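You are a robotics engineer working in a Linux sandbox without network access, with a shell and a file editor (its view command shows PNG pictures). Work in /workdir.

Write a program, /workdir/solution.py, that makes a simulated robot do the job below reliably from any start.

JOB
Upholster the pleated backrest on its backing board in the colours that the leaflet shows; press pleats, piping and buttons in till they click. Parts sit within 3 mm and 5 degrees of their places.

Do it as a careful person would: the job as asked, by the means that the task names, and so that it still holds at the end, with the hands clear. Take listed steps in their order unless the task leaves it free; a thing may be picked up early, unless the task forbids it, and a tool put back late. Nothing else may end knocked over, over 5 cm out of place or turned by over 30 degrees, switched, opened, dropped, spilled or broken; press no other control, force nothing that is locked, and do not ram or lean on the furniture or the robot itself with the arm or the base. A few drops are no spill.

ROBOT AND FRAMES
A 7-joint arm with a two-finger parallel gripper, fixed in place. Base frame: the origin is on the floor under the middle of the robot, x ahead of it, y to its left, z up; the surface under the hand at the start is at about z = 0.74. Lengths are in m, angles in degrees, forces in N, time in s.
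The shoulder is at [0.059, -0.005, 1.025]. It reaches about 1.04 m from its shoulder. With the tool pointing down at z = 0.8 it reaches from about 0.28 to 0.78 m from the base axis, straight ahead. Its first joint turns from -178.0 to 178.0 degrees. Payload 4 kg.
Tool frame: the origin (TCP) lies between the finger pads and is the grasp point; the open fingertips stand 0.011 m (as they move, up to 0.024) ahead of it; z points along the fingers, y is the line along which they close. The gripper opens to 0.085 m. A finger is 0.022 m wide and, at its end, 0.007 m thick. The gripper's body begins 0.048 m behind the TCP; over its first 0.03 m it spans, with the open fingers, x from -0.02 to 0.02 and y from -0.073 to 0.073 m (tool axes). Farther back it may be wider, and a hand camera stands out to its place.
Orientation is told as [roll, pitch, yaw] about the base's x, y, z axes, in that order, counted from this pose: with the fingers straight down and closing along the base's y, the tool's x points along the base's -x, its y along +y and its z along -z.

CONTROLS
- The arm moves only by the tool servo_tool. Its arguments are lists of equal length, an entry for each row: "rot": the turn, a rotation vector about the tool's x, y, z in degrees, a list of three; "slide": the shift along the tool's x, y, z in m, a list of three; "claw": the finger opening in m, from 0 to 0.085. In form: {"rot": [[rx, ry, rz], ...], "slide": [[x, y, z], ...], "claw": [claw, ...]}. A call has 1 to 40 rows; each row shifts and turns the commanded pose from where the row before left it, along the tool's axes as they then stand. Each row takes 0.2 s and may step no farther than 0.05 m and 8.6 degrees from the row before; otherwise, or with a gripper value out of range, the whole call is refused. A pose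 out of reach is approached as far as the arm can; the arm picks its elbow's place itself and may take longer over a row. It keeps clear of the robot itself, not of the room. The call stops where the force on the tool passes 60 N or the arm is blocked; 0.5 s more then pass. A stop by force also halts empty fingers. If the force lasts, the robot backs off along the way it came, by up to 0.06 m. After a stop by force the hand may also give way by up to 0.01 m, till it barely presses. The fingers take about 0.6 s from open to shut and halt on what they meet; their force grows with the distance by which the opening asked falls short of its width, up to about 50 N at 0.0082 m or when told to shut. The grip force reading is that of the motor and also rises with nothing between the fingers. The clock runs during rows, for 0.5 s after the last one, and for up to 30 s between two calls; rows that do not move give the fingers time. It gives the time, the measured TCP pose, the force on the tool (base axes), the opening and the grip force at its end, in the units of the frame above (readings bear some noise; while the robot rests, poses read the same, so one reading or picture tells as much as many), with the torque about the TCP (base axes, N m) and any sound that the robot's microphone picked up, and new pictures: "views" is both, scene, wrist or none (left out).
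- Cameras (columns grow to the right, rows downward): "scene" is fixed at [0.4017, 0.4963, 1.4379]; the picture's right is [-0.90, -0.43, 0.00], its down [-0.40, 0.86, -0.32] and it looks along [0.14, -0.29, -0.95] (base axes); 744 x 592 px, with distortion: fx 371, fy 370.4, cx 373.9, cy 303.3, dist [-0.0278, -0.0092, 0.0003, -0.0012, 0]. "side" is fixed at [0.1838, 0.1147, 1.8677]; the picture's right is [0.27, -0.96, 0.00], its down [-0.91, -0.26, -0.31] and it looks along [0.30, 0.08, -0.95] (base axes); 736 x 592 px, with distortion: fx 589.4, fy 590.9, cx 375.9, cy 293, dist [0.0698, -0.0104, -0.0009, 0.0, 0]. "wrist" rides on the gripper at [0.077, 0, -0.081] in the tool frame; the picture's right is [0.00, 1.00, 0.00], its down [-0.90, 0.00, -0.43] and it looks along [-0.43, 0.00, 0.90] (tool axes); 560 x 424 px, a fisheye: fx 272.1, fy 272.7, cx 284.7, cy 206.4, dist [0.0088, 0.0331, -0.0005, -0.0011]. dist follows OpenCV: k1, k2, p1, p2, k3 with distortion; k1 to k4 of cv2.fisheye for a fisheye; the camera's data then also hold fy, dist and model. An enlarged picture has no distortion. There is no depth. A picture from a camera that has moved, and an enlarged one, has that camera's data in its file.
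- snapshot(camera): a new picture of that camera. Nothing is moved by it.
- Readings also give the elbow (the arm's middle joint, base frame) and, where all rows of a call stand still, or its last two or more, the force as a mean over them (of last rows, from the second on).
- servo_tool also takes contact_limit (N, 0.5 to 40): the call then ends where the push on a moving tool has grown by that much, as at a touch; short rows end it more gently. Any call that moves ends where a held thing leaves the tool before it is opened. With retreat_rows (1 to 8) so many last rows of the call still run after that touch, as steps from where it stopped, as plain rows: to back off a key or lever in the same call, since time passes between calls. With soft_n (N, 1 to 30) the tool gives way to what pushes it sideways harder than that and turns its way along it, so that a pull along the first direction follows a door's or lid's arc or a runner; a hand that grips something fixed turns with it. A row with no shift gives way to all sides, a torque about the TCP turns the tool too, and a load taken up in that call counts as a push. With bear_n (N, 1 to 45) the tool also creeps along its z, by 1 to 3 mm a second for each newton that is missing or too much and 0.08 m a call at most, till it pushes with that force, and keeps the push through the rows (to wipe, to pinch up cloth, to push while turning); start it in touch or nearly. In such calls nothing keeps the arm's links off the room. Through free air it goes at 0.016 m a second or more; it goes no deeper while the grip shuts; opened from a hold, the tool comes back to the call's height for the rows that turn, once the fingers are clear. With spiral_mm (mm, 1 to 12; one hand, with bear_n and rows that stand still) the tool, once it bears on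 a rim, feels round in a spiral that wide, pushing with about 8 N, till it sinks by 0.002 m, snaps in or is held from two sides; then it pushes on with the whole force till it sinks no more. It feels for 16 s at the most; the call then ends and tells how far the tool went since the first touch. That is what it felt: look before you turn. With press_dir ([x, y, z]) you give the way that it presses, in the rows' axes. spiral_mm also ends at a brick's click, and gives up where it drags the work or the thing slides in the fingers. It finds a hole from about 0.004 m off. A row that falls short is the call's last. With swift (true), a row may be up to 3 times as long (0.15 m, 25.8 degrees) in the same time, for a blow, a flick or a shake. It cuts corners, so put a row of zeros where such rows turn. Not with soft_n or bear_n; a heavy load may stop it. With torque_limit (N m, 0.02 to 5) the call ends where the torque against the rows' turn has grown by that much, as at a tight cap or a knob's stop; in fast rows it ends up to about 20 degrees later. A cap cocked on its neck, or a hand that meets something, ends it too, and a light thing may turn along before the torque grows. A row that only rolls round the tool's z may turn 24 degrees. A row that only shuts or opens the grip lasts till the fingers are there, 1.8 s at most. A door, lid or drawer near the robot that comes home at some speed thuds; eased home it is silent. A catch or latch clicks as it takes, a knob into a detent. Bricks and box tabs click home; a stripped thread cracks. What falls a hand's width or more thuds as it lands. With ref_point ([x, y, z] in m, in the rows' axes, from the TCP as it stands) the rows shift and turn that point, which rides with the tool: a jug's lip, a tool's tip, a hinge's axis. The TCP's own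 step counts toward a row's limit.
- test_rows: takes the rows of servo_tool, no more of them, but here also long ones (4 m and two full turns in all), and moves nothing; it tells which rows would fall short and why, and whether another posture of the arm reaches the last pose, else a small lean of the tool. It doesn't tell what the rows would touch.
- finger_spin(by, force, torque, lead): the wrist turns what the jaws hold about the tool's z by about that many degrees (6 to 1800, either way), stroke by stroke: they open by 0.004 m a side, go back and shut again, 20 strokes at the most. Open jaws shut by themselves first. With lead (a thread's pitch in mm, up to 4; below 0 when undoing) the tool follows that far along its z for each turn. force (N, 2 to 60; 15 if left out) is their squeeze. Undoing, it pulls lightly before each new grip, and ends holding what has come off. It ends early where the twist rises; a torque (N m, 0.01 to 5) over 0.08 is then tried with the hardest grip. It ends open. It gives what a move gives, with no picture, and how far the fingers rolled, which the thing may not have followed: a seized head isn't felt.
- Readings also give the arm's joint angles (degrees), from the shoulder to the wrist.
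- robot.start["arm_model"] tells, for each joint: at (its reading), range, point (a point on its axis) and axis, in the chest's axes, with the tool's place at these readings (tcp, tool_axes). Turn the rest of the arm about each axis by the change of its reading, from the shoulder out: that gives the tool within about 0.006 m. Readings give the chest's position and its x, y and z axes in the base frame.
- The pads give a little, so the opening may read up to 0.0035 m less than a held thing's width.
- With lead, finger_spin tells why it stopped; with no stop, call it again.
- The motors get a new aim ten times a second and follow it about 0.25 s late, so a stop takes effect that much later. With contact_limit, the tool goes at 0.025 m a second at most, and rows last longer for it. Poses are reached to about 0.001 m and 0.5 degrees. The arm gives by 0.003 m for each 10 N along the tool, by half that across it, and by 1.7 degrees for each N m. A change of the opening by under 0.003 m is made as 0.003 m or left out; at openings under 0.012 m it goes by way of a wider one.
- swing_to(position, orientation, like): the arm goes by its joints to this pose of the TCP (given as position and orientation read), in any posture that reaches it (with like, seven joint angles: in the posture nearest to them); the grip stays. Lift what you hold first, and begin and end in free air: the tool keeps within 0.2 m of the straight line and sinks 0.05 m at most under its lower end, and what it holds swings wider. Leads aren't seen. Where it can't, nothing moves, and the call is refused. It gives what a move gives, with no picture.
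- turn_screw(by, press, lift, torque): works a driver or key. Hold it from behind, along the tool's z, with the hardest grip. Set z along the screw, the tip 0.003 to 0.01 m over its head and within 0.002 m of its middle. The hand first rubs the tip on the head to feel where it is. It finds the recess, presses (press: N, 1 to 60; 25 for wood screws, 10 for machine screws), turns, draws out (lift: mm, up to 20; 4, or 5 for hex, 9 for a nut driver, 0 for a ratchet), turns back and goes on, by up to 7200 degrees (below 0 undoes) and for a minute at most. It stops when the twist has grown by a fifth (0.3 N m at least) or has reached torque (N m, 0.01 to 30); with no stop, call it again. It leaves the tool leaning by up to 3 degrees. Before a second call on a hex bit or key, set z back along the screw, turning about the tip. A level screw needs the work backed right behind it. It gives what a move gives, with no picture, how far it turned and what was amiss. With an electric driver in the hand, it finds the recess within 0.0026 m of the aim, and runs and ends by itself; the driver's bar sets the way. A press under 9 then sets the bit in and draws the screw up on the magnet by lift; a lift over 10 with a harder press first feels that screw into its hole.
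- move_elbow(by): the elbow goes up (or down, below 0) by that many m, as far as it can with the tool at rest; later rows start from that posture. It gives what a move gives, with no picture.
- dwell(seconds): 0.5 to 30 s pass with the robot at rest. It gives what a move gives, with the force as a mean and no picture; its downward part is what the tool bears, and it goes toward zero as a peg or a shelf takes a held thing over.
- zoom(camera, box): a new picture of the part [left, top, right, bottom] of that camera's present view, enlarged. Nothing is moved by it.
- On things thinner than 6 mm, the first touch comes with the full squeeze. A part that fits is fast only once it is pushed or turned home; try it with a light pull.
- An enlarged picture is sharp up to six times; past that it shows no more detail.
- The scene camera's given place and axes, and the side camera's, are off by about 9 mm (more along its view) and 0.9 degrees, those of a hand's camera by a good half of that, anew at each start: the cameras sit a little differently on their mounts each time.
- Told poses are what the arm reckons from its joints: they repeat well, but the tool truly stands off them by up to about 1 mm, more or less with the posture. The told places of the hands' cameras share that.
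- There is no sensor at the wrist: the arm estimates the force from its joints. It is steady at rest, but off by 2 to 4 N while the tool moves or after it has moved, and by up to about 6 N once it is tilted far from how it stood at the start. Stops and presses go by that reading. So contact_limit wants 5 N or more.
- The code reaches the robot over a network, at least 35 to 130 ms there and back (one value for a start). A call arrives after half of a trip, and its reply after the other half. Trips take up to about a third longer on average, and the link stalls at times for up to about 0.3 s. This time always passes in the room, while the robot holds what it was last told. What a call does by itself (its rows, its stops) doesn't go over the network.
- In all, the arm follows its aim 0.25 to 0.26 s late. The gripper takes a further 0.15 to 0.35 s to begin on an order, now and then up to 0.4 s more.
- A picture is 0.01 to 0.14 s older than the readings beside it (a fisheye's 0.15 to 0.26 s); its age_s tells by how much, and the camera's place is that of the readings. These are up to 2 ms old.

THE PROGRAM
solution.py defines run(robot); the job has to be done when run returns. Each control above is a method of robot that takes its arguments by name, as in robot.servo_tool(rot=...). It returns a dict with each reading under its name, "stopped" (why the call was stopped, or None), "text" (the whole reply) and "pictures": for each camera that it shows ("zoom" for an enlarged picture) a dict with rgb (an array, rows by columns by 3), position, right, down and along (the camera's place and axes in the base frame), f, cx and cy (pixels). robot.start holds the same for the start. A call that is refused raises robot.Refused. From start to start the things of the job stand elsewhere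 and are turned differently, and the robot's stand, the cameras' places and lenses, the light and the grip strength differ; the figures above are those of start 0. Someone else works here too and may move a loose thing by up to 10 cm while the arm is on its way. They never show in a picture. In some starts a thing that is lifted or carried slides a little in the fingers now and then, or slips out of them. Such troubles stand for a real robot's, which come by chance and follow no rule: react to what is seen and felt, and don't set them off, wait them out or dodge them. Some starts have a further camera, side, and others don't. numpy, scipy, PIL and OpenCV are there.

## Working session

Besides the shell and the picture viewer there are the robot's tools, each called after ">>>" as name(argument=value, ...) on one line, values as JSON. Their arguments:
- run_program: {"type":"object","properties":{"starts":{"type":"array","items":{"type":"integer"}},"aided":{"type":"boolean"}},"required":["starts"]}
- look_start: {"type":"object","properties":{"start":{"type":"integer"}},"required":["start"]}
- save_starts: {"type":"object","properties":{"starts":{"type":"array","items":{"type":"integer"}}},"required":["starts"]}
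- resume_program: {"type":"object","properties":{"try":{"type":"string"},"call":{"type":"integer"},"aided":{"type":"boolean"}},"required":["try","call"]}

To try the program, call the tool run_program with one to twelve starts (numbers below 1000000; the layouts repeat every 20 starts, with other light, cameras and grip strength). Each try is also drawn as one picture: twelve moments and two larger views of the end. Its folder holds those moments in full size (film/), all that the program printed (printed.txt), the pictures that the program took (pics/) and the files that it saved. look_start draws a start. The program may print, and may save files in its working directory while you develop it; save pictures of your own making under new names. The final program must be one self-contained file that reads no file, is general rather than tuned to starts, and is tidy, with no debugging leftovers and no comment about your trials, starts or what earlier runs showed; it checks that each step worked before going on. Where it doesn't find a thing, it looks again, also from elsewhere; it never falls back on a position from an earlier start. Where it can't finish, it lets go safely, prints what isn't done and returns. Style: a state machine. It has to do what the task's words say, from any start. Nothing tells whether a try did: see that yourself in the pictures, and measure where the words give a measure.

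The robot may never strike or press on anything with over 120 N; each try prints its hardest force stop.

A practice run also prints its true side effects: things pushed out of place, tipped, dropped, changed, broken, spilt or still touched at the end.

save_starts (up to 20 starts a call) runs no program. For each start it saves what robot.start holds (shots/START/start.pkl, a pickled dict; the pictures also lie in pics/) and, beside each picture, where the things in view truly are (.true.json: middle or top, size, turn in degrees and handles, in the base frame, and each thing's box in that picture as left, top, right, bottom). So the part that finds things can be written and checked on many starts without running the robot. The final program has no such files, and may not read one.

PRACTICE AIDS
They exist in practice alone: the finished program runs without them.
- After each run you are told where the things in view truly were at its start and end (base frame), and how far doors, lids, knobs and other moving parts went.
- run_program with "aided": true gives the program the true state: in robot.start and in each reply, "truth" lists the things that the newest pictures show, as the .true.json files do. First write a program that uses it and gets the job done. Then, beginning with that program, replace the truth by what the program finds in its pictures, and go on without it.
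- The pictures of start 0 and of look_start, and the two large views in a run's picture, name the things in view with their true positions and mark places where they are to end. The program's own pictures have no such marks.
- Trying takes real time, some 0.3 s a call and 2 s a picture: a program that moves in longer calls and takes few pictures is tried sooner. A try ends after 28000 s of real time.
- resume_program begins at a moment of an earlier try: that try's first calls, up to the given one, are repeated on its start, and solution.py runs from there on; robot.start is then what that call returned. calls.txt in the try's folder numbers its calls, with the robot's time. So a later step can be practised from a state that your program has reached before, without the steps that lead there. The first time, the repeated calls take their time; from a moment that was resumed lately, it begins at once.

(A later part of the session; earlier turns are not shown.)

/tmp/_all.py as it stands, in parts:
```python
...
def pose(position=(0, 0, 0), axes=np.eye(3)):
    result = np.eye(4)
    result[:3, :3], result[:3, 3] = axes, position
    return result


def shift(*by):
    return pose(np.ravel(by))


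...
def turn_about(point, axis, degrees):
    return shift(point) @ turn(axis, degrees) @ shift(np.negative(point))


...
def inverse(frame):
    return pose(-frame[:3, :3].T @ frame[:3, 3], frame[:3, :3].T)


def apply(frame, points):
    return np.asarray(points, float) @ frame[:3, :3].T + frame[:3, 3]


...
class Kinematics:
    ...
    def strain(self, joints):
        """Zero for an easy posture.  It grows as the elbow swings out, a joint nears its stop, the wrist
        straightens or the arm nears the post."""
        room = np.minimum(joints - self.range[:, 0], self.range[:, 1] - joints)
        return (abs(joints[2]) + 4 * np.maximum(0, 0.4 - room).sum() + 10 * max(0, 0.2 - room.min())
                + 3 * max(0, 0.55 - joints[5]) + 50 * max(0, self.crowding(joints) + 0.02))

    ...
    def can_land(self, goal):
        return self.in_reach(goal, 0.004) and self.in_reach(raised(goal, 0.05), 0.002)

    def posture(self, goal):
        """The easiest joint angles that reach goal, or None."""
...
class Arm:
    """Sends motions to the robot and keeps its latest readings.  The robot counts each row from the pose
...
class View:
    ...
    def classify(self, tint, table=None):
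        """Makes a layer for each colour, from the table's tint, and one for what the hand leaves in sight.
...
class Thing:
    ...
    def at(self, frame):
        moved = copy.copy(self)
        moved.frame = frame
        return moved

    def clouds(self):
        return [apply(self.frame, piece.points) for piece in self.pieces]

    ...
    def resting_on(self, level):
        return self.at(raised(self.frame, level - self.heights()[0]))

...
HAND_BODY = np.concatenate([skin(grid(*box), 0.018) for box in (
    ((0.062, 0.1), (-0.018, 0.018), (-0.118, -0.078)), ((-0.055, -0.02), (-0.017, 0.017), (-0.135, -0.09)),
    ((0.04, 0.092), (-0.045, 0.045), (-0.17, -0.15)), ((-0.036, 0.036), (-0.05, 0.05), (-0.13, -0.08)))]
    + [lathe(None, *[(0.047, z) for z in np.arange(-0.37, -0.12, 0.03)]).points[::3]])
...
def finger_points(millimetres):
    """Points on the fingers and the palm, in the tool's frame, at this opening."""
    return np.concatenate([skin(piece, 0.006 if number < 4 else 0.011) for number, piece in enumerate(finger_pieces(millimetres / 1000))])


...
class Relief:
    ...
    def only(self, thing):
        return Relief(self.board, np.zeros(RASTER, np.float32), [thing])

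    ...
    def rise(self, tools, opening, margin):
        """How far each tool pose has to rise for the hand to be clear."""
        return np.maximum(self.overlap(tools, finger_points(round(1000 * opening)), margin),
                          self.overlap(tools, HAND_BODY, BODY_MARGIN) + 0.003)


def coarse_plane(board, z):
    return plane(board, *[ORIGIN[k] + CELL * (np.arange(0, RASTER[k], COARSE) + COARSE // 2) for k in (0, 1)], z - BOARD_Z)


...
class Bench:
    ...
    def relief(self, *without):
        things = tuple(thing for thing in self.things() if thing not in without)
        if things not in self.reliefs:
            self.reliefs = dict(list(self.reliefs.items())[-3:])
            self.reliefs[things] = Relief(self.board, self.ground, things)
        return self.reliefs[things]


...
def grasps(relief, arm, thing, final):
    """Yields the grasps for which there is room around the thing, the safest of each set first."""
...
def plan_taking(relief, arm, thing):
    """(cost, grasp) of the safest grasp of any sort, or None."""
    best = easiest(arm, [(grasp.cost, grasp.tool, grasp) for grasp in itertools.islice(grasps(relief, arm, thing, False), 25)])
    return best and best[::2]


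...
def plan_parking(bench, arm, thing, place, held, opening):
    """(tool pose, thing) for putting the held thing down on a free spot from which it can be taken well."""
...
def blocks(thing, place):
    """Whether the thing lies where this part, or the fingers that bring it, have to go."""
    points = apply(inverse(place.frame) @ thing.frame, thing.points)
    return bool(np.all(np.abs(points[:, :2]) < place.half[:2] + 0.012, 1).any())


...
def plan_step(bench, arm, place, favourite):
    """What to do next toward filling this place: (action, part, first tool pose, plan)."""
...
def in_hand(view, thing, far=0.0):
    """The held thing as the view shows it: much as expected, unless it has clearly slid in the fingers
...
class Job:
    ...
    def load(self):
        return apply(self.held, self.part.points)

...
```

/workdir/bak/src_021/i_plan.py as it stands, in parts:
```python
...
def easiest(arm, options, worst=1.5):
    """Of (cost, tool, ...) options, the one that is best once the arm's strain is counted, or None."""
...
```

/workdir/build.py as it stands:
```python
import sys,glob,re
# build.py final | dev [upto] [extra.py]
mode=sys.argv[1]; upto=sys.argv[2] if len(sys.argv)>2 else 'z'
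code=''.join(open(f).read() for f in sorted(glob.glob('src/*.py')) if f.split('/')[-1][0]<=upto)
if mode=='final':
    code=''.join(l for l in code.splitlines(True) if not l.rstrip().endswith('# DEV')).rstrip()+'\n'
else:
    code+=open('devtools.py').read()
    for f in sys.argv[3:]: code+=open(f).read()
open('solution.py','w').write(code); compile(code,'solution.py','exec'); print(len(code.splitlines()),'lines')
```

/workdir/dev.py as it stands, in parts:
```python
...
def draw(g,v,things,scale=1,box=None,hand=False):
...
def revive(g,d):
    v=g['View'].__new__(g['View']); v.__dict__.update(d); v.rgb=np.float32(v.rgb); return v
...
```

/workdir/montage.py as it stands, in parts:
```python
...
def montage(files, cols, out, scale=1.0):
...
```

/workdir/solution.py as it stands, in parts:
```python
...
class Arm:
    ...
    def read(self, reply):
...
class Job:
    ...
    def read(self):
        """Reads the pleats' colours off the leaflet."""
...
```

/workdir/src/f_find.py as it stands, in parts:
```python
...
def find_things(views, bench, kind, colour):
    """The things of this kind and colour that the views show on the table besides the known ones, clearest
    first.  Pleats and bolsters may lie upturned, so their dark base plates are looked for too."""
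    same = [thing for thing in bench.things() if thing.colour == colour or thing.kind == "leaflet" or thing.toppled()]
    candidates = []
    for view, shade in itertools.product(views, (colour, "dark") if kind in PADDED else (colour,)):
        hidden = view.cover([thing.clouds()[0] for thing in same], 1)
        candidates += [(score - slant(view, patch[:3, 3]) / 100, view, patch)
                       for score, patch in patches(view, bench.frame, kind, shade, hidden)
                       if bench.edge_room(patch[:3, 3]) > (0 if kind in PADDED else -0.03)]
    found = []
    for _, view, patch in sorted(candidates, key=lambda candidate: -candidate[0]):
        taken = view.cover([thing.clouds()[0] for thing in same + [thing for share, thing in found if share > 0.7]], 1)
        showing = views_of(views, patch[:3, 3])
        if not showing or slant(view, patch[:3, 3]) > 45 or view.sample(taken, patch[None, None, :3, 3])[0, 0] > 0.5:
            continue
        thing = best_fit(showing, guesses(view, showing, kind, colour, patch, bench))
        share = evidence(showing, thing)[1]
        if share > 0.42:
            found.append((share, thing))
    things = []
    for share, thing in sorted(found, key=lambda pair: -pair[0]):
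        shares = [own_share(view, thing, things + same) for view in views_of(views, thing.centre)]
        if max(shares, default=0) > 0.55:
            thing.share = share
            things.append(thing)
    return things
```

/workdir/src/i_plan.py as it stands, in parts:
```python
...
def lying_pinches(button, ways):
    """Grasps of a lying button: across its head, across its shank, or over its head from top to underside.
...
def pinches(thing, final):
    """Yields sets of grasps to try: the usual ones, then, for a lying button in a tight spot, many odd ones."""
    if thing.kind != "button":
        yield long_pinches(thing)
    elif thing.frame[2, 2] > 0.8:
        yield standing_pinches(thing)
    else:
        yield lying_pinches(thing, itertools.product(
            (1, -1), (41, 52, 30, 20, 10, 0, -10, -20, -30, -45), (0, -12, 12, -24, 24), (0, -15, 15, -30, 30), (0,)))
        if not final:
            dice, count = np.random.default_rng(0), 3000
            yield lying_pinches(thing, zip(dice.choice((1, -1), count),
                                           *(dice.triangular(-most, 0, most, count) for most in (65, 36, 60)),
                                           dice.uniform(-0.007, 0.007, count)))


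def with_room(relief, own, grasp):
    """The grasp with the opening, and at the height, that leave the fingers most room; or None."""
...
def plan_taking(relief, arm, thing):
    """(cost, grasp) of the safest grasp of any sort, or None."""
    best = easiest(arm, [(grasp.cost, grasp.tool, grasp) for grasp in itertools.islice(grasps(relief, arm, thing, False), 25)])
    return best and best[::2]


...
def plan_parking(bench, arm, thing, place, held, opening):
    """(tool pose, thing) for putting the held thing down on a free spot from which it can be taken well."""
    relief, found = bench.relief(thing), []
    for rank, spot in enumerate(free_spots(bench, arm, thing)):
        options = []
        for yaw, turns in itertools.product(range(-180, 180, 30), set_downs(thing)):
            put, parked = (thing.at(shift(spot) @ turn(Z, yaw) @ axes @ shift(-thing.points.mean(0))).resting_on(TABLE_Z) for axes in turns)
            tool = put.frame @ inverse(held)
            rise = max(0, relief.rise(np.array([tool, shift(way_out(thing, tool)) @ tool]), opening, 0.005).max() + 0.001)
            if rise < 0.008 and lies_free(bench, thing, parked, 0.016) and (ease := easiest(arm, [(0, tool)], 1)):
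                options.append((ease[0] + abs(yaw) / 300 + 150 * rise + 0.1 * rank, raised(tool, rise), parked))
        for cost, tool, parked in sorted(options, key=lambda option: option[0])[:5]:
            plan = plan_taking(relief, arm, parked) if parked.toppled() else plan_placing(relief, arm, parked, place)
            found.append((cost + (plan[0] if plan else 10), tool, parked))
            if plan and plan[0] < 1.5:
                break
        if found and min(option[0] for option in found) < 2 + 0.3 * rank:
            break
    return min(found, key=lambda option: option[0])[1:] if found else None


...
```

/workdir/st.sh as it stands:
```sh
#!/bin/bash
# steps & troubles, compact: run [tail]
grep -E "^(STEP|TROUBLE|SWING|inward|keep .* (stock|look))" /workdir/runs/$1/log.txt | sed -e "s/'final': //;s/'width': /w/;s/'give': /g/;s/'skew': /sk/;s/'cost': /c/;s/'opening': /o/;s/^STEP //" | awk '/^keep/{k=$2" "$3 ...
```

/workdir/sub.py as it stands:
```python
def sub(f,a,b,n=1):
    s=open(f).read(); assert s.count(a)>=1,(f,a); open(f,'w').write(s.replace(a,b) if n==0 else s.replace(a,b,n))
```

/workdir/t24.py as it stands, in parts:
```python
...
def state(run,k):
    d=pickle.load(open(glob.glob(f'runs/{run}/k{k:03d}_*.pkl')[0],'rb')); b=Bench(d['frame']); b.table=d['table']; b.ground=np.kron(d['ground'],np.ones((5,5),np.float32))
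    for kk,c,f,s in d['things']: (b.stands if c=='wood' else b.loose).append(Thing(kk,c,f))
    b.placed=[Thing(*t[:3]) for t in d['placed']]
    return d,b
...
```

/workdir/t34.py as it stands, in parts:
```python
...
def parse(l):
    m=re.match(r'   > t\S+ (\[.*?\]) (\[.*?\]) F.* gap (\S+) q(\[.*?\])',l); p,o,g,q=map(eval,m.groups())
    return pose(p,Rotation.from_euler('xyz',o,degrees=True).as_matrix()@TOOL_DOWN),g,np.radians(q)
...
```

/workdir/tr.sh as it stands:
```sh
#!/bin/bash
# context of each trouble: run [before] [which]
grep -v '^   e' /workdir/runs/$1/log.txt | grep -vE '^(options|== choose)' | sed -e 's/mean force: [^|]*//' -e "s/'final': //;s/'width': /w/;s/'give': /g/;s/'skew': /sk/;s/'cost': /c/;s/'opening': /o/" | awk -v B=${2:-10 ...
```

View /workdir/v/w.png

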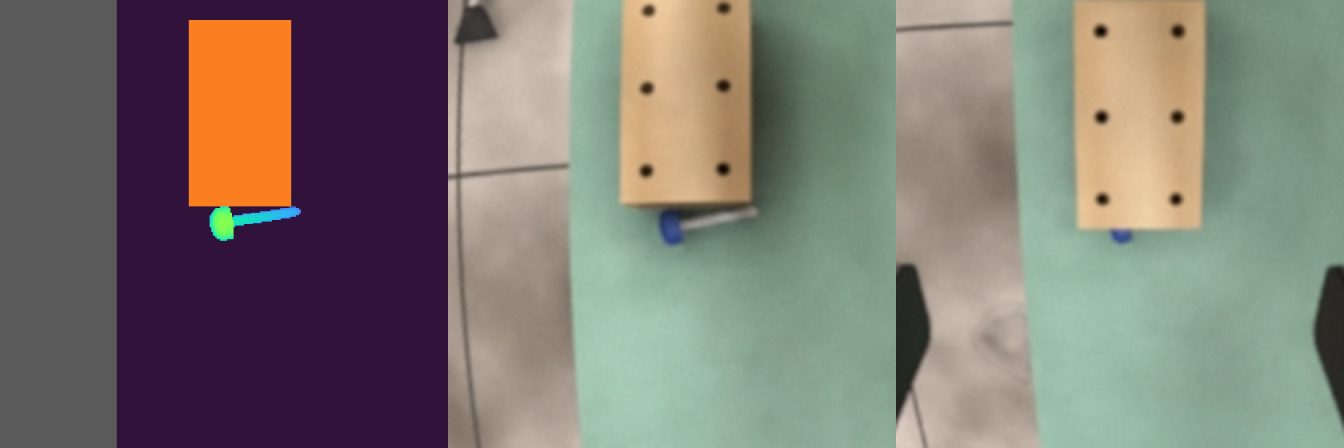

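```bash
cd /workdir; cat t24.py t29.py; export OMP_NUM_THREADS=1; cat > t38.py <<'E'
# tight button: perturb and plan
import sys,time
from t24 import *
import mock
run,k=sys.argv[1],int(sys.argv[2])
st=pickle.load(open(glob.glob(f'runs/{run}/k001_survey.pkl')[0],'rb'))['start']
class R: start=st
arm=Arm(R); rng=np.random.default_rng(0)
for n in range(int(sys.argv[3])):
    d,b=state(run,k)
    def P(t,s): return t.at(shift(rng.normal(0,s,3)*[1,1,0])@turn_about(t.centre,Z,rng.normal(0,1 if t.kind=='button' else .2))@t.frame)
    b.loose=[P(t,.0006) for t in b.loose]; b.stands=[P(t,.0006) for t in b.stands]
    place=Thing(*d['todo'][0][:3]); t0=time.time()
    try:
        a,part,first,plan=plan_step(b,arm,place,None); print(a,{k:round(float(v),4) for k,v in getattr(plan[0],'__dict__',{}).items() if k!='tool'},first[:3,2].round(2),round(time.time()-t0))
    except Trouble as e: print(e,round(time.time()-t0))
E
python3 t38.py 031_start48 78 12
```

```text
# way_inward on kept states: run k...
import dev,pickle,glob,sys,time
globals().update(dev.env('k')); from montage import montage
def state(run,k):
    d=pickle.load(open(glob.glob(f'runs/{run}/k{k:03d}_*.pkl')[0],'rb')); b=Bench(d['frame']); b.table=d['table']; b.ground=np.kron(d['ground'],np.ones((5,5),np.float32))
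    for kk,c,f,s in d['things']: (b.stands if c=='wood' else b.loose).append(Thing(kk,c,f))
    b.placed=[Thing(*t[:3]) for t in d['placed']]
    return d,b
if __name__=='__main__':
  ims=[]
  for run,k in (('025_start24',1),('025_start23',1),('025_start22',1),('025_start21',1)):
    d,b=state(run,2); arm=dev.arm_of(globals(),int(run[9:])); marks=[]
    b.loose=[t for t in b.loose if t.kind=='button']
    for t in list(b.loose):
        p=plan_taking(b.relief(t),arm,t)
        if not p: print('no plan'); continue
        b.loose.remove(t); gr=p[1]; load=apply(inverse(gr.tool)@t.frame,t.points); t0=time.time()
        W=way_inward(b,raised(gr.tool,.008),gr.width,load,.09); b.loose.append(t)
        print(run,round(p[0],1),b.edge_room(apply(t.frame,t.points)).min().round(3),len(W),W and b.edge_room(apply(W[-1],load)).min().round(3),round(time.time()-t0,2))
        if W: marks+=[(np.array([w[:3,3] for w in W]),(255,255,255)),(apply(W[-1],load),(0,0,255))]
    ims.append(dev.relief_pic(globals(),b,marks)[:,100:650])
  montage(ims,4,'v/w.png',.7)
# planner Monte Carlo: stand of layout i, parts of layout j.  t29.py kind seed n  (failures -> v/hard_kind_seed.pkl)
import dev,pickle,sys,time
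globals().update(dev.env('k'))
def make(i,j,kind,seed):
    rng=np.random.default_rng(seed)
    a,src=dev.load_bench(globals(),f'syn_start{i}'),dev.load_bench(globals(),f'syn_start{j}'); arm=dev.arm_of(globals(),i)
    b=Bench(a.frame); b.table,b.ground=src.table,src.ground.copy(); L,_=ndimage.label(b.ground>.741); b.ground[(np.bincount(L.ravel())<1800)[L]]=.74; M=a.frame@inverse(src.frame)
    b.stands=[t.at(M@t.frame) for t in src.stands]; P=places(b.frame,['white','teal','blue','teal','white'])
    first=next(k for k,p in enumerate(P) if p.kind==kind); b.placed,todo=P[:first],[p for p in P if p.kind==kind]
    left={p.kind for p in P[first:]}
    b.loose=[t.at(M@t.frame) for t in src.loose if t.kind in left]
    for n,t in enumerate(b.loose):
        if t.kind==kind=='button' and t.heights()[0]<0.742:
            for _ in range(5):
                m=t.at(shift(*rng.normal(0,.003,2),0)@turn_about(apply(t.frame,SHANK_TIP),Z,rng.normal(0,10))@t.frame); pts=apply(m.frame,t.points)
                if (b.relief(t).under(np.concatenate(m.clouds()),0.001)<0.743).all() and b.edge_room(m.centre)>0.004 and b.edge_room(apply(m.frame,[0,0,-.03]))>0: b.loose[n]=m; break
    return b,arm,todo
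def uv(b,t): return ','.join(str(int(x)) for x in apply(inverse(b.frame),t.centre)[:2]*1000)
def play(b,arm,todo,most=14):
    out=''; todo=list(todo)
    for _ in range(most):
        C=[t for t in b.loose if todo and t.like(todo[0])]
        if not C: return out,True
        try: act,t,first,plan=plan_step(b,arm,todo[0],None)
        except Trouble: return out+' FAIL '+' '.join(f'{uv(b,t)} r{np.linalg.norm(t.centre[:2]):.2f}' for t in C),False
        if act=='push': b.loose[b.loose.index(t)]=plan[2]; out+=f' push({uv(b,t)}>{uv(b,plan[2])})'; continue
        g=plan[0]; out+=('.' if act=='place' else 'p') if g.cost<4 and t.like(todo[0]) else f' {act}{"" if t.like(todo[0]) else t.kind}(w{g.width*1000:.0f}s{g.skew}c{g.cost:.1f})'
        b.loose.remove(t)
        if t.like(todo[0]): b.placed.append(todo.pop(0))
    return out+' LOOP',False
if __name__=='__main__':
    kind,seed,n=sys.argv[1],int(sys.argv[2]),int(sys.argv[3]); rng=np.random.default_rng(seed); hard=[]; T=time.time()
    for k in range(n):
        i,j=(int(x) for x in rng.integers(0,20,2)); t0=time.time()
        out,ok=play(*make(i,j,kind,k))
        if len(out)>6: print((i,j,k),f'{time.time()-t0:.0f}s',out,flush=True)
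        if not ok: hard.append((i,j,k))
    print(len(hard),'of',n,hard,round(time.time()-T))
the hand cannot get at a button 2
park {'width': 0.012, 'give': 0.0015, 'final': 0.0, 'skew': 0.0, 'cost': 4.3889, 'opening': 0.017} [ 0.34 -0.06 -0.94] 1
park {'width': 0.012, 'give': 0.0015, 'final': 0.0, 'skew': 0.0, 'cost': 7.2222, 'opening': 0.015} [ 0.35 -0.17 -0.92] 1
the hand cannot get at a button 2
the hand cannot get at a button 2
park {'width': 0.012, 'give': 0.0015, 'final': 0.0, 'skew': 0.0, 'cost': 5.8889, 'opening': 0.015} [ 0.34 -0.06 -0.94] 2
park {'width': 0.012, 'give': 0.0015, 'final': 0.0, 'skew': -5.2988, 'cost': 3.3574, 'opening': 0.02} [ 0.06  0.02 -1.  ] 4
the hand cannot get at a button 1
park {'width': 0.012, 'give': 0.0015, 'final': 0.0, 'skew': 0.0, 'cost': 5.8889, 'opening': 0.015} [ 0.34 -0.07 -0.94] 1
park {'width': 0.012, 'give': 0.0015, 'final': 0.0, 'skew': 0.0, 'cost': 4.3889, 'opening': 0.017} [ 0.34 -0.06 -0.94] 1
park {'width': 0.012, 'give': 0.0015, 'final': 0.0, 'skew': 0.0, 'cost': 7.2222, 'opening': 0.015} [ 0.35 -0.17 -0.92] 1
park {'width': 0.012, 'give': 0.0015, 'final': 0.0, 'skew': 0.0, 'cost': 5.8889, 'opening': 0.015} [ 0.35 -0.05 -0.94] 1
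```

```bash
cd /workdir; export OMP_NUM_THREADS=1; python3 - <<'E'
from sub import sub
sub('src/i_plan.py','dice.uniform(-0.007, 0.007, count)','dice.uniform(-0.009, 0.009, count)')
E
python3 t38.py 031_start48 78 16; ./tr.sh 031_start50 12 | cut -c1-200; ./tr.sh 030_start39 10 | cut -c1-200
```

```text
the hand cannot get at a button 2
park {'width': 0.012, 'give': 0.0015, 'final': 0.0, 'skew': 0.0, 'cost': 4.3889, 'opening': 0.017} [ 0.34 -0.06 -0.94] 2
park {'width': 0.012, 'give': 0.0015, 'final': 0.0, 'skew': 0.0, 'cost': 7.2222, 'opening': 0.015} [ 0.35 -0.17 -0.92] 2
the hand cannot get at a button 2
the hand cannot get at a button 2
park {'width': 0.012, 'give': 0.0015, 'final': 0.0, 'skew': 0.0, 'cost': 5.8889, 'opening': 0.015} [ 0.34 -0.06 -0.94] 2
park {'width': 0.012, 'give': 0.0015, 'final': 0.0, 'skew': -4.4222, 'cost': 3.2052, 'opening': 0.026} [ 0.18  0.02 -0.98] 4
the hand cannot get at a button 2
park {'width': 0.012, 'give': 0.0015, 'final': 0.0, 'skew': 0.0, 'cost': 5.8889, 'opening': 0.015} [ 0.34 -0.07 -0.94] 2
park {'width': 0.012, 'give': 0.0015, 'final': 0.0, 'skew': 0.0, 'cost': 4.3889, 'opening': 0.017} [ 0.34 -0.06 -0.94] 2
park {'width': 0.012, 'give': 0.0015, 'final': 0.0, 'skew': 0.0, 'cost': 7.2222, 'opening': 0.015} [ 0.35 -0.17 -0.92] 2
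park {'width': 0.012, 'give': 0.0015, 'final': 0.0, 'skew': 0.0, 'cost': 5.8889, 'opening': 0.015} [ 0.35 -0.05 -0.94] 1
the hand cannot get at a button 1
park {'width': 0.012, 'give': 0.0015, 'final': 0.0, 'skew': 0.0, 'cost': 5.8889, 'opening': 0.015} [ 0.34 -0.07 -0.94] 2
park {'width': 0.012, 'give': 0.0015, 'final': 0.0, 'skew': 0.0, 'cost': 5.8889, 'opening': 0.015} [ 0.34 -0.06 -0.94] 2
park {'width': 0.012, 'give': 0.0015, 'final': 0.0, 'skew': 0.0, 'cost': 5.8889, 'opening': 0.015} [ 0.34 -0.06 -0.94] 2
--- 1
   > t502.9 [0.5456, -0.661, 0.815] [14.2, 54.2, -165.4] F[1.4, 0.3, -0.9] gap 0.0848 q[-75, 76, -15, 41, -49, 53, 108] 
keep 39 look 502.9
refit strip [-3.0, -1.1, -0.1] up [-0.007, 0.995, 0.103] z 0.7456 [[34.5213, 0.7926], [38.2106, 0.8462]]
STEP 9 park strip [0.646, -0.652, 0.746] {w0.033, g0.0035, False, sk-15, c5.082, o0.053} [0.822, -0.031, -0.568]
== grip
   > t505.1 [0.5918, -0.6646, 0.8177] [13.9, 54.2, -165.3] F[1.7, 1.1, 0.0] gap 0.0529 q[-70, 81, -13, 29, -47, 56, 101] 
   > t507.9 [0.5923, -0.6635, 0.7666] [13.9, 54.3, -165.3] F[1.1, 0.6, 0.1] gap 0.0529 q[-70, 86, -14, 27, -48, 54, 104] 
   > t509.8 [0.5922, -0.6635, 0.7677] [14.1, 54.3, -165.1] F[1.3, 0.3, 2.0] gap 0.0348 q[-70, 86, -14, 27, -48, 54, 104] 
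   > t511.6 [0.592, -0.6629, 0.8218] [14.0, 54.3, -165.2] F[0.7, -0.4, 0.8] gap 0.0348 q[-70, 80, -14, 30, -47, 55, 101] 
keep 40 hand 511.6
in hand strip [[[-1.7, 0.1, -0.2], [2.9, -0.5, -0.4], [-9.9, 0.2]], [[2.7, -4.7, -5.9], [9.9, -5.1, -0.4], [27.7, 0.8]]]
== park
TROUBLE there is no room to put a strip down
--- 1
   > t884.1 [0.7035, -0.1437, 0.8661] [16.0, 7.0, -69.5] F[0.1, -0.8, 0.0] gap 0.0853 q[-34, 55, -31, 63, 12, 58, 120] 
   > t885.7 [0.7025, -0.1439, 0.8656] [16.0, 7.0, -69.5] F[1.4, -1.1, 0.1] gap 0.0853 q[-26, 52, -12, 63, -7, 58, 131] 
   > t888.1 [0.7231, -0.0446, 0.8254] [-12.3, -19.6, -71.3] F[-0.2, -1.5, 1.5] gap 0.0853 q[8, 68, 9, 35, 13, 85, 100] 
keep 75 look 888.1
refit button [-0.364, -0.597, 0.028] up [0.987, 0.0, 0.16] z 0.7515 [[52.4263, 0.9526], [48.6818, 0.9365]]
STEP 1 park button [0.718, -0.09, 0.752] {w0.006, g0.0025, False, sk0, c2.3992, o0.014} [-0.105, -0.381, -0.919]
== grip
   > t891.4 [0.7157, -0.0683, 0.8197] [-12.3, -19.5, -71.8] F[-1.4, -0.6, 2.0] gap 0.0135 q[7, 67, 9, 40, 13, 81, 101] 
   > t894.2 [0.7169, -0.0683, 0.7758] [-12.4, -19.6, -71.8] F[-0.9, -1.1, 3.5] gap 0.014 q[7, 70, 9, 40, 14, 78, 99] stopped in row 10: touch'
   > t895.3 [0.7168, -0.0684, 0.7753] [-12.5, -19.9, -71.8] F[-1.6, -1.4, 9.3] gap 0.014 q[7, 70, 9, 40, 14, 78, 99] 
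TROUBLE the fingers met something on their way to a button
```

```bash
cd /workdir; cat devtools.py | head -50; ./st.sh 031_start50 60 | sed -n 8,24p
```

```text
import pickle as _pk, os as _os
_LOG=[]; _N=[0]
def _w(s):
    with open('log.txt','a') as f: f.write(s+'\n')
def trace(arm,o):
    arm.clock=o['clock']
    t=[l for l in o['text'].split('\n') if not l.startswith(('clock','position','orient','wrist_f','ft_t','finger_g','gripper_f','joint','elbow','chest'))]
    _w(f"   > t{o['clock']} {o['position']} {o['orientation']} F{o['wrist_force']} gap {o['finger_gap']} q{[round(x) for x in o['joint angles']]} {' | '.join(t)[:160].replace('the force on the tool changed by as much as was asked; the commanded pose now lies on the row','touch').replace('s line, as far along as the tool got','')}")
def _r(x):
    if isinstance(x,(float,np.floating)): return round(float(x),4)
    if isinstance(x,np.integer): return int(x)
    if isinstance(x,np.ndarray): return [_r(k) for k in (x.round(1) if np.abs(x).max(initial=0)>1.01 else x.round(3))] if x.ndim else _r(float(x))
    if isinstance(x,(list,tuple)): return [_r(k) for k in x]
    if isinstance(x,dict): return {k:_r(v) for k,v in x.items()}
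    return x
def note(*a):
    a=_r(a)
    with np.printoptions(precision=4,suppress=True,linewidth=200): _w(' '.join(str(x) for x in a))
def keep(name,thing):
    _N[0]+=1
    with open(f'k{_N[0]:03d}_{name}.pkl','wb') as f: _pk.dump(thing,f)
def keep_state(job,name,views=()):
    b=job.bench; T=lambda ts:[(t.kind,t.colour,t.frame,getattr(t,'share',0)) for t in ts]
    if name=='stock': note('stock',[(t.kind[0]+t.colour[0],(apply(inverse(b.frame),t.centre)*1000).round().astype(int).tolist(),round(float(t.share),2)) for t in b.stands+b.loose])
    note('keep',_N[0]+1,name,job.arm.clock)
    keep(name,dict(frame=b.frame,table=b.table,ground=b.ground[::5,::5].copy(),things=T(b.stands+b.loose),placed=T(b.placed),mount=job.pilot.mount,tint=job.pilot.tint,
        part=job.part and T([job.part])[0],held=job.held,tool=job.arm.tool,joints=job.arm.joints,approach=job.approach,todo=job.todo and T(job.todo),
        views=[dict(v.__dict__,layers={},rgb=v.rgb.astype(np.uint8)) for v in views]))
12 place strip [0.357, -0.654, 0.746] {w0.0328, g0.0035, True, sk0, c0.6091, o0.0408} [0.0, 0.0, -1.0] @25 look 283.7
inward 11 [0.045, -0.04, 0.0]
11 place strip [0.616, -0.555, 0.762] {w0.013, g0.002, True, sk0, c0.7, o0.027} [0.259, 0.0, -0.966] @29 look 353.3
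10 park strip [0.493, -0.674, 0.746] {w0.0328, g0.0035, True, sk0, c1.3132, o0.0468} [0.5, -0.01, -0.866] @33 look 389.1
10 place strip [0.539, 0.133, 0.746] {w0.0328, g0.0035, True, sk0, c0.2347, o0.0468} [0.0, 0.0, -1.0] @35 look 427.7
9 park strip [0.646, -0.652, 0.746] {w0.033, g0.0035, False, sk-15, c5.082, o0.053} [0.822, -0.031, -0.568] @39 look 502.9
TROUBLE there is no room to put a strip down
41 stock 541.7
9 park strip [0.645, -0.657, 0.746] {w0.0328, g0.0035, False, sk-15, c4.2552, o0.0528} [0.818, -0.051, -0.574] @42 look 579.9
9 place strip [0.534, 0.137, 0.746] {w0.0328, g0.0035, True, sk0, c0.3202, o0.0468} [0.0, 0.0, -1.0] @44 look 619.2
8 place bolster [0.514, -0.391, 0.76] {w0.05, g0.005, True, sk0, c0.0, o0.064} [0.0, 0.0, -1.0] @48 look 695.8
7 park button [0.401, 0.018, 0.752] {w0.022, g0.0055, False, sk0, c0.1111, o0.036} [-0.116, 0.129, -0.985] @52 look 732.8
inward 3 [0.015, 0.0, 0.0]
7 place bolster [0.549, -0.492, 0.76] {w0.05, g0.005, True, sk0, c0.0, o0.064} [0.0, 0.0, -1.0] @54 look 760.8
6 place button [0.665, 0.262, 0.795] {w0.022, g0.002, True, sk0, c0.0, o0.036} [0.0, 0.0, -1.0] @58 look 799.3
5 place button [0.405, 0.31, 0.751] {w0.022, g0.0055, True, sk0, c0.0, o0.036} [-0.005, -0.656, -0.755] @62 look 836.6
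inward 17 [0.015, -0.085, 0.0]
```

```bash
cd /workdir; export OMP_NUM_THREADS=1; cat > t39.py <<'E'
from t24 import *
run,k='031_start50',40
st=pickle.load(open(glob.glob(f'runs/{run}/k001_survey.pkl')[0],'rb'))['start']
class R: start=st
arm=Arm(R); d,b=state(run,k); V=[dev.revive(globals(),v) for v in d['views']]
pts=coarse_plane(b.frame,.74)[b.table]; V[0].classify(d['tint'],pts)
part=Thing(*d['part'][:3]); p=in_hand(V[0],part.at(d['tool']@d['held']),.06); held=inverse(d['tool'])@p.frame
print(held.round(3),d['held'].round(3),sep='\n')
for h in (held,d['held']):
    put=part.at(shift(.5,.1,0)@pose(axes=part.frame[:3,:3])).resting_on(.74); tool=put.frame@inverse(h)
    print(tool[:3,2].round(2),b.relief(part).rise(tool,.0468,.005), (apply(tool,finger_points(47))[:,2].min(),apply(tool,HAND_BODY)[:,2].min()))
    print(plan_parking(b,arm,part,Thing(*d['todo'][0][:3]),h,.0468) is not None)
montage([dev.draw(globals(),V[0],[p]),dev.draw(globals(),V[0],[part.at(d['tool']@d['held'])])],2,'v/w.png')
E
python3 t39.py
```

```text
[[ 0.518  0.856 -0.001  0.018]
 [-0.146  0.09   0.985 -0.005]
 [ 0.843 -0.51   0.172  0.052]
 [ 0.     0.     0.     1.   ]]
[[ 0.592  0.806 -0.     0.015]
 [ 0.     0.     1.     0.   ]
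 [ 0.806 -0.592 -0.     0.058]
 [ 0.     0.     0.     1.   ]]
[ 0.87  0.05 -0.5 ] 0.00792072089867668 (np.float64(0.7320792886380665), np.float64(0.7525541815942901))
False
[ 0.78  0.19 -0.59] -0.004133185956044727 (np.float64(0.7441331954927879), np.float64(0.7766365044378635))
True
```

View /workdir/v/w.png

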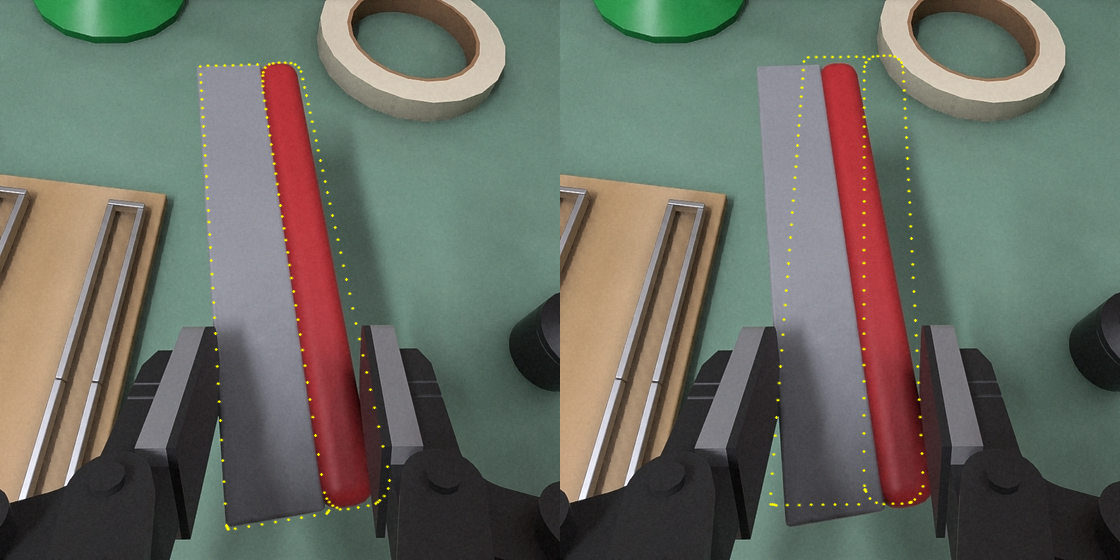

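```bash
cd /workdir; export OMP_NUM_THREADS=1; python3 - <<'E'
from sub import sub
sub('src/i_plan.py','if rise < 0.008 and lies_free','if rise < 0.018 and lies_free')
E
cat > t40.py <<'E'
import sys,time
from t24 import *
run,k='031_start48',78
st=pickle.load(open(glob.glob(f'runs/{run}/k001_survey.pkl')[0],'rb'))['start']
class R: start=st
arm=Arm(R); rng=np.random.default_rng(0)
d,b=state(run,k)
def P(t,s): return t.at(shift(rng.normal(0,s,3)*[1,1,0])@turn_about(t.centre,Z,rng.normal(0,1 if t.kind=='button' else .2))@t.frame)
b.loose=[P(t,.0006) for t in b.loose]; b.stands=[P(t,.0006) for t in b.stands]
t=b.loose[0]; rel=b.relief(t); own=rel.only(t); H=b.stands[0]
print('gap to wall',(np.abs(apply(inverse(H.frame),t.clouds()[0])[:,0]).min()-.062)*1000)
out=[]
for side,pitch,roll,skew,off in itertools.product((1,-1),range(-40,41,10),(-12,0,12),(-15,-8,0,8,15),(-.009,-.006,-.003,0,.003,.006,.009)):
    g=list(lying_pinches(t,[(side,pitch,roll,skew,off)]))[-1]
    if g.width!=.012: continue
    r=rel.rise(g.tool,.015,.001)+.001; w=with_room(rel,own,g)
    out.append((round(float(r)*1000,1),side,pitch,roll,skew,off,w and round(w.cost,1),arm.model.can_land(g.tool)))
for o in sorted(out,key=lambda o:o[0])[:15]: print(o)
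E
python3 t40.py
```

```text
gap to wall 0.200643950764412
(-11.9, 1, 10, 0, -8, 0, 5.3, np.True_)
(-11.9, -1, 10, 0, -8, 0, 5.3, np.True_)
(-11.3, 1, 10, 0, -15, -0.003, 6.0, np.True_)
(-11.3, 1, 10, 0, -8, -0.003, 3.3, np.True_)
(-11.3, -1, 10, 0, -15, 0.003, 6.0, np.True_)
(-11.3, -1, 10, 0, -8, 0.003, 3.3, np.True_)
(-11.0, 1, 0, 12, -15, -0.009, 5.3, np.True_)
(-11.0, -1, 0, -12, -15, 0.009, 5.3, np.True_)
(-10.8, 1, 10, 0, -15, -0.006, 4.3, np.True_)
(-10.8, 1, 10, 0, -8, -0.006, 3.5, np.True_)
(-10.8, 1, 10, 0, 0, -0.006, 3.6, np.True_)
(-10.8, -1, 10, 0, -15, 0.006, 4.3, np.True_)
(-10.8, -1, 10, 0, -8, 0.006, 3.5, np.True_)
(-10.8, -1, 10, 0, 0, 0.006, 3.6, np.True_)
(-10.4, 1, 10, 12, -15, -0.003, 4.9, np.True_)
```

```bash
cd /workdir; export OMP_NUM_THREADS=1; cat >> t40.py <<'E'
print('---')
G=list(itertools.islice(grasps(rel,arm,t,False),40))
for g in G[:40]:
    j=arm.model.posture(g.tool); print(g.width,round(g.cost,1),round(g.skew),g.tool[:3,2].round(2),g.tool[:3,0].round(2),j is not None and round(arm.model.strain(j),2))
print(plan_taking(rel,arm,t), [blocks(t,Thing(*d['todo'][0][:3]))])
E
python3 t40.py | sed -n '/---/,$p'
```

```text
---
0.012 2.8 0 [ 0.65  0.07 -0.76] [0.76 0.02 0.65] 6.02
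0.012 3.1 0 [ 0.78 -0.04 -0.63] [ 0.63 -0.02  0.78] 6.67
0.012 3.2 0 [ 0.65 -0.04 -0.76] [0.76 0.02 0.65] 4.71
0.012 3.6 0 [ 0.49  0.06 -0.87] [0.87 0.06 0.49] 3.39
0.012 4.1 0 [ 0.5  -0.04 -0.87] [0.87 0.06 0.49] 2.95
0.012 4.5 0 [ 0.49  0.06 -0.87] [-0.87 -0.06 -0.49] 3.48
0.012 4.6 0 [ 0.64 -0.14 -0.75] [0.76 0.02 0.65] 3.77
0.012 4.7 0 [ 0.65  0.07 -0.76] [-0.76 -0.02 -0.65] 6.13
0.012 4.7 0 [ 0.77 -0.14 -0.62] [ 0.63 -0.02  0.78] 5.73
0.012 4.9 0 [ 0.5  -0.04 -0.87] [-0.87 -0.06 -0.49] 2.97
0.012 5.1 0 [ 0.65 -0.04 -0.76] [-0.76 -0.02 -0.65] 4.75
0.012 5.4 0 [ 0.5  -0.15 -0.85] [0.87 0.06 0.49] 2.27
0.012 5.6 0 [ 0.48  0.16 -0.86] [0.87 0.06 0.49] 3.61
0.012 5.8 -15 [ 0.66  0.   -0.75] [ 0.74 -0.18  0.65] 5.38
0.012 5.8 -15 [ 0.66  0.   -0.75] [-0.74  0.18 -0.65] 5.36
0.012 6.3 0 [ 0.5  -0.15 -0.85] [-0.87 -0.06 -0.49] 2.27
0.012 6.4 0 [ 0.48  0.16 -0.86] [-0.87 -0.06 -0.49] 3.77
0.012 6.4 0 [ 0.64 -0.14 -0.75] [-0.76 -0.02 -0.65] 3.77
0.012 6.5 -15 [ 0.77 -0.14 -0.63] [ 0.6  -0.18  0.78] 5.76
0.012 6.6 -15 [ 0.79 -0.03 -0.62] [ 0.6  -0.18  0.78] 6.92
0.012 6.9 0 [ 0.46  0.27 -0.85] [0.87 0.06 0.49] 3.94
0.012 7.0 -15 [ 0.52  0.14 -0.85] [ 0.85 -0.16  0.49] 3.97
0.012 7.0 -15 [ 0.52  0.14 -0.85] [-0.85  0.16 -0.49] 4.05
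0.012 7.1 -15 [ 0.51  0.03 -0.86] [ 0.85 -0.16  0.49] 3.44
0.012 7.1 -15 [ 0.51  0.03 -0.86] [-0.85  0.16 -0.49] 3.46
0.012 7.1 -15 [ 0.67  0.1  -0.74] [ 0.74 -0.18  0.65] 6.87
0.012 7.1 -15 [ 0.67  0.1  -0.74] [-0.74  0.18 -0.65] 6.9
0.012 7.2 0 [ 0.35 -0.16 -0.92] [0.94 0.1  0.34] 1.12
0.012 7.2 0 [ 0.35 -0.16 -0.92] [-0.94 -0.1  -0.34] 1.04
0.012 7.6 -15 [ 0.64 -0.1  -0.76] [ 0.74 -0.18  0.65] 4.03
0.012 7.6 -15 [ 0.64 -0.1  -0.76] [-0.74  0.18 -0.65] 3.99
0.012 7.8 0 [ 0.46  0.27 -0.85] [-0.87 -0.06 -0.49] 3.99
0.012 7.9 -15 [ 0.36  0.16 -0.92] [ 0.93 -0.15  0.34] 2.15
0.012 7.9 -15 [ 0.36  0.16 -0.92] [-0.93  0.15 -0.34] 2.18
0.012 8.0 15 [ 0.64  0.13 -0.76] [0.73 0.22 0.65] 6.57
0.012 8.0 15 [ 0.64  0.13 -0.76] [-0.73 -0.22 -0.65] 6.85
0.012 9.1 -15 [ 0.74 -0.24 -0.63] [ 0.6  -0.18  0.78] 4.86
0.012 9.3 15 [ 0.66  0.03 -0.75] [0.73 0.22 0.65] 5.8
0.012 9.3 15 [ 0.66  0.03 -0.75] [-0.73 -0.22 -0.65] 5.97
0.012 3.2 -4 [ 0.18  0.02 -0.98] [-0.98 -0.06 -0.18] 0.57
None [False]
```

```bash
cd /workdir; export OMP_NUM_THREADS=1; python3 - <<'E'
from sub import sub
sub('src/i_plan.py','''    best = easiest(arm, [(grasp.cost, grasp.tool, grasp) for grasp in itertools.islice(grasps(relief, arm, thing, False), 25)])
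    return best and best[::2]
''','''    options, found = ((grasp.cost, grasp.tool, grasp) for grasp in grasps(relief, arm, thing, False)), []
    for _ in range(6):
        if best := easiest(arm, itertools.islice(options, 25)):
            found.append(best[::2])
            if best[0] < 5:
                break
    return min(found, key=lambda plan: plan[0], default=None)
''')
sub('src/i_plan.py','dice.uniform(-0.009, 0.009, count)','dice.uniform(-0.008, 0.008, count)')
E
python3 t38.py 031_start48 78 12; (timeout 500 python3 t29.py button 5 25 > /tmp/a.txt &); timeout 500 python3 t29.py strip 5 25; sleep 20; cat /tmp/a.txt
```

```text
park {'width': 0.012, 'give': 0.0015, 'final': 0.0, 'skew': -3.9366, 'cost': 3.4678, 'opening': 0.023} [ 0.13 -0.07 -0.99] 5
park {'width': 0.012, 'give': 0.0015, 'final': 0.0, 'skew': -7.1496, 'cost': 3.0387, 'opening': 0.023} [ 0.07 -0.02 -1.  ] 5
park {'width': 0.012, 'give': 0.0015, 'final': 0.0, 'skew': -3.9366, 'cost': 3.4678, 'opening': 0.023} [ 0.13 -0.07 -0.99] 5
park {'width': 0.012, 'give': 0.0015, 'final': 0.0, 'skew': -4.4222, 'cost': 3.3968, 'opening': 0.02} [ 0.18  0.02 -0.98] 5
park {'width': 0.012, 'give': 0.0015, 'final': 0.0, 'skew': -5.2988, 'cost': 3.4954, 'opening': 0.02} [ 0.06  0.02 -1.  ] 5
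park {'width': 0.012, 'give': 0.0015, 'final': 0.0, 'skew': -4.4222, 'cost': 3.0968, 'opening': 0.029} [ 0.18  0.02 -0.98] 5
park {'width': 0.012, 'give': 0.0015, 'final': 0.0, 'skew': -4.4222, 'cost': 3.3968, 'opening': 0.02} [ 0.18  0.02 -0.98] 4
park {'width': 0.012, 'give': 0.0015, 'final': 0.0, 'skew': -3.9366, 'cost': 3.4678, 'opening': 0.023} [ 0.13 -0.07 -0.99] 5
park {'width': 0.012, 'give': 0.0015, 'final': 0.0, 'skew': -4.4222, 'cost': 3.0968, 'opening': 0.026} [ 0.18  0.02 -0.98] 5
park {'width': 0.012, 'give': 0.0015, 'final': 0.0, 'skew': -7.1496, 'cost': 3.0387, 'opening': 0.023} [ 0.07 -0.01 -1.  ] 5
park {'width': 0.012, 'give': 0.0015, 'final': 0.0, 'skew': -3.9366, 'cost': 3.4678, 'opening': 0.02} [ 0.13 -0.07 -0.99] 5
park {'width': 0.012, 'give': 0.0015, 'final': 0.0, 'skew': -4.4222, 'cost': 3.0968, 'opening': 0.026} [ 0.18  0.02 -0.98] 5
(13, 16, 0) 11s ... push(-63,-461>-143,-462).
(0, 16, 1) 31s .p push(-63,-461>-143,-462). push(-83,-528>-83,-519)p
(11, 8, 6) 14s .. push(-134,-492>-139,-472). park(w33s30c4.7)
(2, 0, 7) 19s .. push(129,-515>127,-499). parkbolster(w50s0c0.0)p
(0, 0, 8) 15s .p parkbolster(w50s0c0.3)p push(129,-515>129,-494).
(2, 19, 9) 12s ..p push(65,-501>59,-486).
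(3, 13, 10) 15s ... push(97,-522>93,-507).
(15, 4, 11) 10s ... push(31,-460>111,-460)p
(15, 16, 15) 10s ... push(-63,-461>-143,-462).
(13, 13, 18) 15s ... push(97,-522>93,-507).
0 of 25 [] 247
```

```bash
cd /workdir; cat /tmp/a.txt; grep -h "^TROUBLE" runs/02[1-9]_*/log.txt runs/03[01]*/log.txt | sed 's/[0-9.]\+/N/g' | sort | uniq -c | sort -rn; for f in runs/02[1-9]_*/log.txt runs/03[01]*/log.txt; do grep -H "^refit" $f | python3 -c "
import sys,re
for l in sys.stdin:
    v=eval(re.search(r'\[[^\]]*\]',l).group(0))
    if max(map(abs,v))>9: print(l.strip()[5:170])
"; done | head -40
```

```text
(3, 13, 10) 21s ...pp park(w12s18.04558127414103c4.4)
     12 TROUBLE the hand cannot get at a button
      9 TROUBLE the hand cannot get at a strip
      8 TROUBLE no white bolster is in sight
      8 TROUBLE no blue button is in sight
      6 TROUBLE the strip slipped out of the fingers
      6 TROUBLE the hand was stopped on its way: stopped in row N: the held thing left the tool; the commanded pose is now the measured one
      5 TROUBLE the strip did not go home
      4 TROUBLE the fingers did not close on the button
      3 TROUBLE the pleat slipped out of the fingers
      3 TROUBLE the fingers met something beside a strip
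      3 TROUBLE the fingers did not close on the strip
      3 TROUBLE the arm found no way to a pose
      3 TROUBLE a button's shank did not find its hole
      2 TROUBLE there is no pose to look from
      2 TROUBLE the button slipped out of the fingers
      2 TROUBLE the button cannot be made out in the hand
      1 TROUBLE there is no room to put a strip down
      1 TROUBLE the pleat met something on its way in
      1 TROUBLE the hand was stopped on its way: stopped in row N: the arm was blocked (forearm on the robot's body); the commanded pose is now the measured one
      1 TROUBLE the fingers met something on their way to a button
      1 TROUBLE the bolster slipped out of the fingers
      1 TROUBLE no headway is being made
      1 TROUBLE a bolster's hole is not where it should be
021_start5/log.txt:refit button [18.5, 0.7, -0.2] up [0.988, 0.0, 0.156] z 0.7513 [[55.9821, 0.9935], [54.6, 1.0]]
021_start7/log.txt:refit button [-9.6, -6.5, -0.1] up [0.988, 0.0, 0.153] z 0.7514 [[42.6473, 0.8402], [55.25, 1.0]]
025_start21/log.txt:refit button [-7.9, 16.1, -0.1] up [0.987, -0.0, 0.162] z 0.7514 [[56.3479, 0.9903], [55.9, 1.0]]
025_start22/log.txt:refit button [14.6, 17.6, -0.0] up [0.988, -0.0, 0.154] z 0.7514 [[51.9232, 0.9468], [55.9, 1.0]]
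025_start23/log.txt:refit button [-13.1, 12.4, 0.2] up [0.988, 0.0, 0.154] z 0.7517 [[54.2325, 0.9734], [51.4506, 0.9483]]
026_start28/log.txt:refit button [-5.1, -10.3, -0.1] up [0.988, 0.0, 0.157] z 0.7514 [[56.2852, 0.997], [55.9, 1.0]]
026_start29/log.txt:refit button [-7.2, -16.8, -0.1] up [0.988, 0.0, 0.155] z 0.7514 [[54.1337, 0.9722], [54.6, 1.0]]
026_start30/log.txt:refit button [10.0, -5.1, 0.1] up [0.988, -0.0, 0.155] z 0.7513 [[54.3924, 0.9752], [53.95, 1.0]]
026_start30/log.txt:refit button [-17.5, 2.5, -0.2] up [0.988, -0.0, 0.156] z 0.7514 [[53.8444, 0.9619], [54.6, 1.0]]
029_start31/log.txt:refit strip [-1.8, 5.0, -12.3] up [-0.002, 0.995, 0.102] z 0.7456 [[47.9027, 0.9803], [49.1743, 0.997]]
029_start31/log.txt:refit button [7.3, -15.4, 0.0] up [0.988, -0.0, 0.154] z 0.7515 [[50.1737, 0.9267], [55.25, 1.0]]
029_start31/log.txt:refit button [-4.0, -11.4, -0.1] up [0.988, 0.0, 0.155] z 0.7514 [[51.2745, 0.9394], [54.6, 1.0]]
030_start38/log.txt:refit button [1.6, -12.1, 0.0] up [0.987, 0.0, 0.158] z 0.7515 [[54.7618, 0.9868], [55.9, 1.0]]
030_start38/log.txt:refit button [11.3, 5.9, -0.0] up [0.988, -0.0, 0.157] z 0.7515 [[55.0724, 0.9758], [55.9, 1.0]]
030_start39/log.txt:refit button [15.0, -7.1, -0.1] up [0.987, -0.0, 0.16] z 0.7514 [[37.6311, 0.7825], [54.6, 1.0]]
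030_start60/log.txt:refit strip [-17.4, 7.0, 0.4] up [-0.036, -0.998, 0.045] z 0.746 [[32.0761, 0.7721], [41.4152, 0.9681]]
030_start60/log.txt:refit button [4.8, 17.7, -0.1] up [0.988, -0.001, 0.154] z 0.7514 [[56.4005, 0.9983], [54.6, 1.0]]
031_start41/log.txt:refit button [-8.0, 15.9, 0.0] up [0.987, -0.0, 0.161] z 0.7514 [[55.8103, 0.999], [55.9, 1.0]]
031_start44/log.txt:refit strip [-3.8, 11.0, 0.0] up [-0.002, -0.995, 0.104] z 0.7457 [[7.75, 0.4533], [6.4, 0.4342]]
031_start45/log.txt:refit button [18.0, -2.8, -0.1] up [0.987, -0.001, 0.159] z 0.7514 [[53.95, 1.0], [54.1348, 0.9722]]
031_start46/log.txt:refit button [-11.7, -2.9, -0.2] up [0.988, -0.0, 0.155] z 0.7513 [[50.8954, 0.935], [54.6, 1.0]]
031_start46/log.txt:refit button [-20.3, -15.2, -0.1] up [0.988, -0.0, 0.156] z 0.7514 [[55.276, 0.9854], [55.9, 1.0]]
031_start80/log.txt:refit strip [-17.0, 6.9, 0.1] up [-0.005, -0.995, 0.103] z 0.7456 [[35.5582, 0.8305], [44.2, 1.0]]
031_start80/log.txt:refit button [6.1, 17.8, -0.1] up [0.988, -0.0, 0.157] z 0.7514 [[56.4963, 0.9994], [54.6, 1.0]]
```

```bash
cd /workdir; cat /tmp/a.txt; python3 - <<'E'
from sub import sub
sub('src/f_find.py','''            thing.share = share
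''','''            thing.share = share  # DEV
''')
E
python3 build.py final; python3 - <<'E'
import ast,re,collections
src=open('solution.py').read(); t=ast.parse(src)
words=collections.Counter(re.findall(r'[A-Za-z_]\w*',re.sub(r'""".*?"""','',src,flags=re.S)))
print([w for w,c in words.items() if c==1 and (re.search(r'(def|class) %s\b'%w,src) or re.search(r'\b%s\b[^=\n(]*= '%w,src))])
for f in ast.walk(t):
    if isinstance(f,ast.FunctionDef):
        st={n.id for n in ast.walk(f) if isinstance(n,ast.Name) and isinstance(n.ctx,ast.Store)}|{a.arg for a in f.args.args}
        ld={n.id for n in ast.walk(f) if isinstance(n,ast.Name) and isinstance(n.ctx,ast.Load)}
        if st-ld-{'_','self'}: print(f.name,st-ld-{'_','self'})
print(max(map(len,src.splitlines())),sum(len(l)>130 for l in src.splitlines()), sum(len(l)>120 for l in src.splitlines()))
E
```

```text
(3, 13, 10) 21s ...pp park(w12s18.04558127414103c4.4)
2162 lines
['heading', 'HOLDER_TOP']
142 13 44
```

```bash
cd /workdir; grep -n '\.force\|heading(\|HOLDER_TOP' src/*.py dev.py devtools.py mock.py | head; pgrep -af t29; cat /tmp/a.txt
```

```text
src/a_geometry.py:75:def heading(v):
src/b_arm.py:162:        self.gap, self.force = reply["finger_gap"], np.array(reply["wrist_force"])
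src/f_find.py:10:PLEAT_TOP, HOLDER_TOP, BOLSTER_TOP = 0.788, 0.790, 0.792
8421 timeout 500 python3 t29.py button 5 25
(3, 13, 10) 21s ...pp park(w12s18.04558127414103c4.4)
(15, 4, 11) 28s .pppp park(w22s-42.54245592382001c10.0)
```

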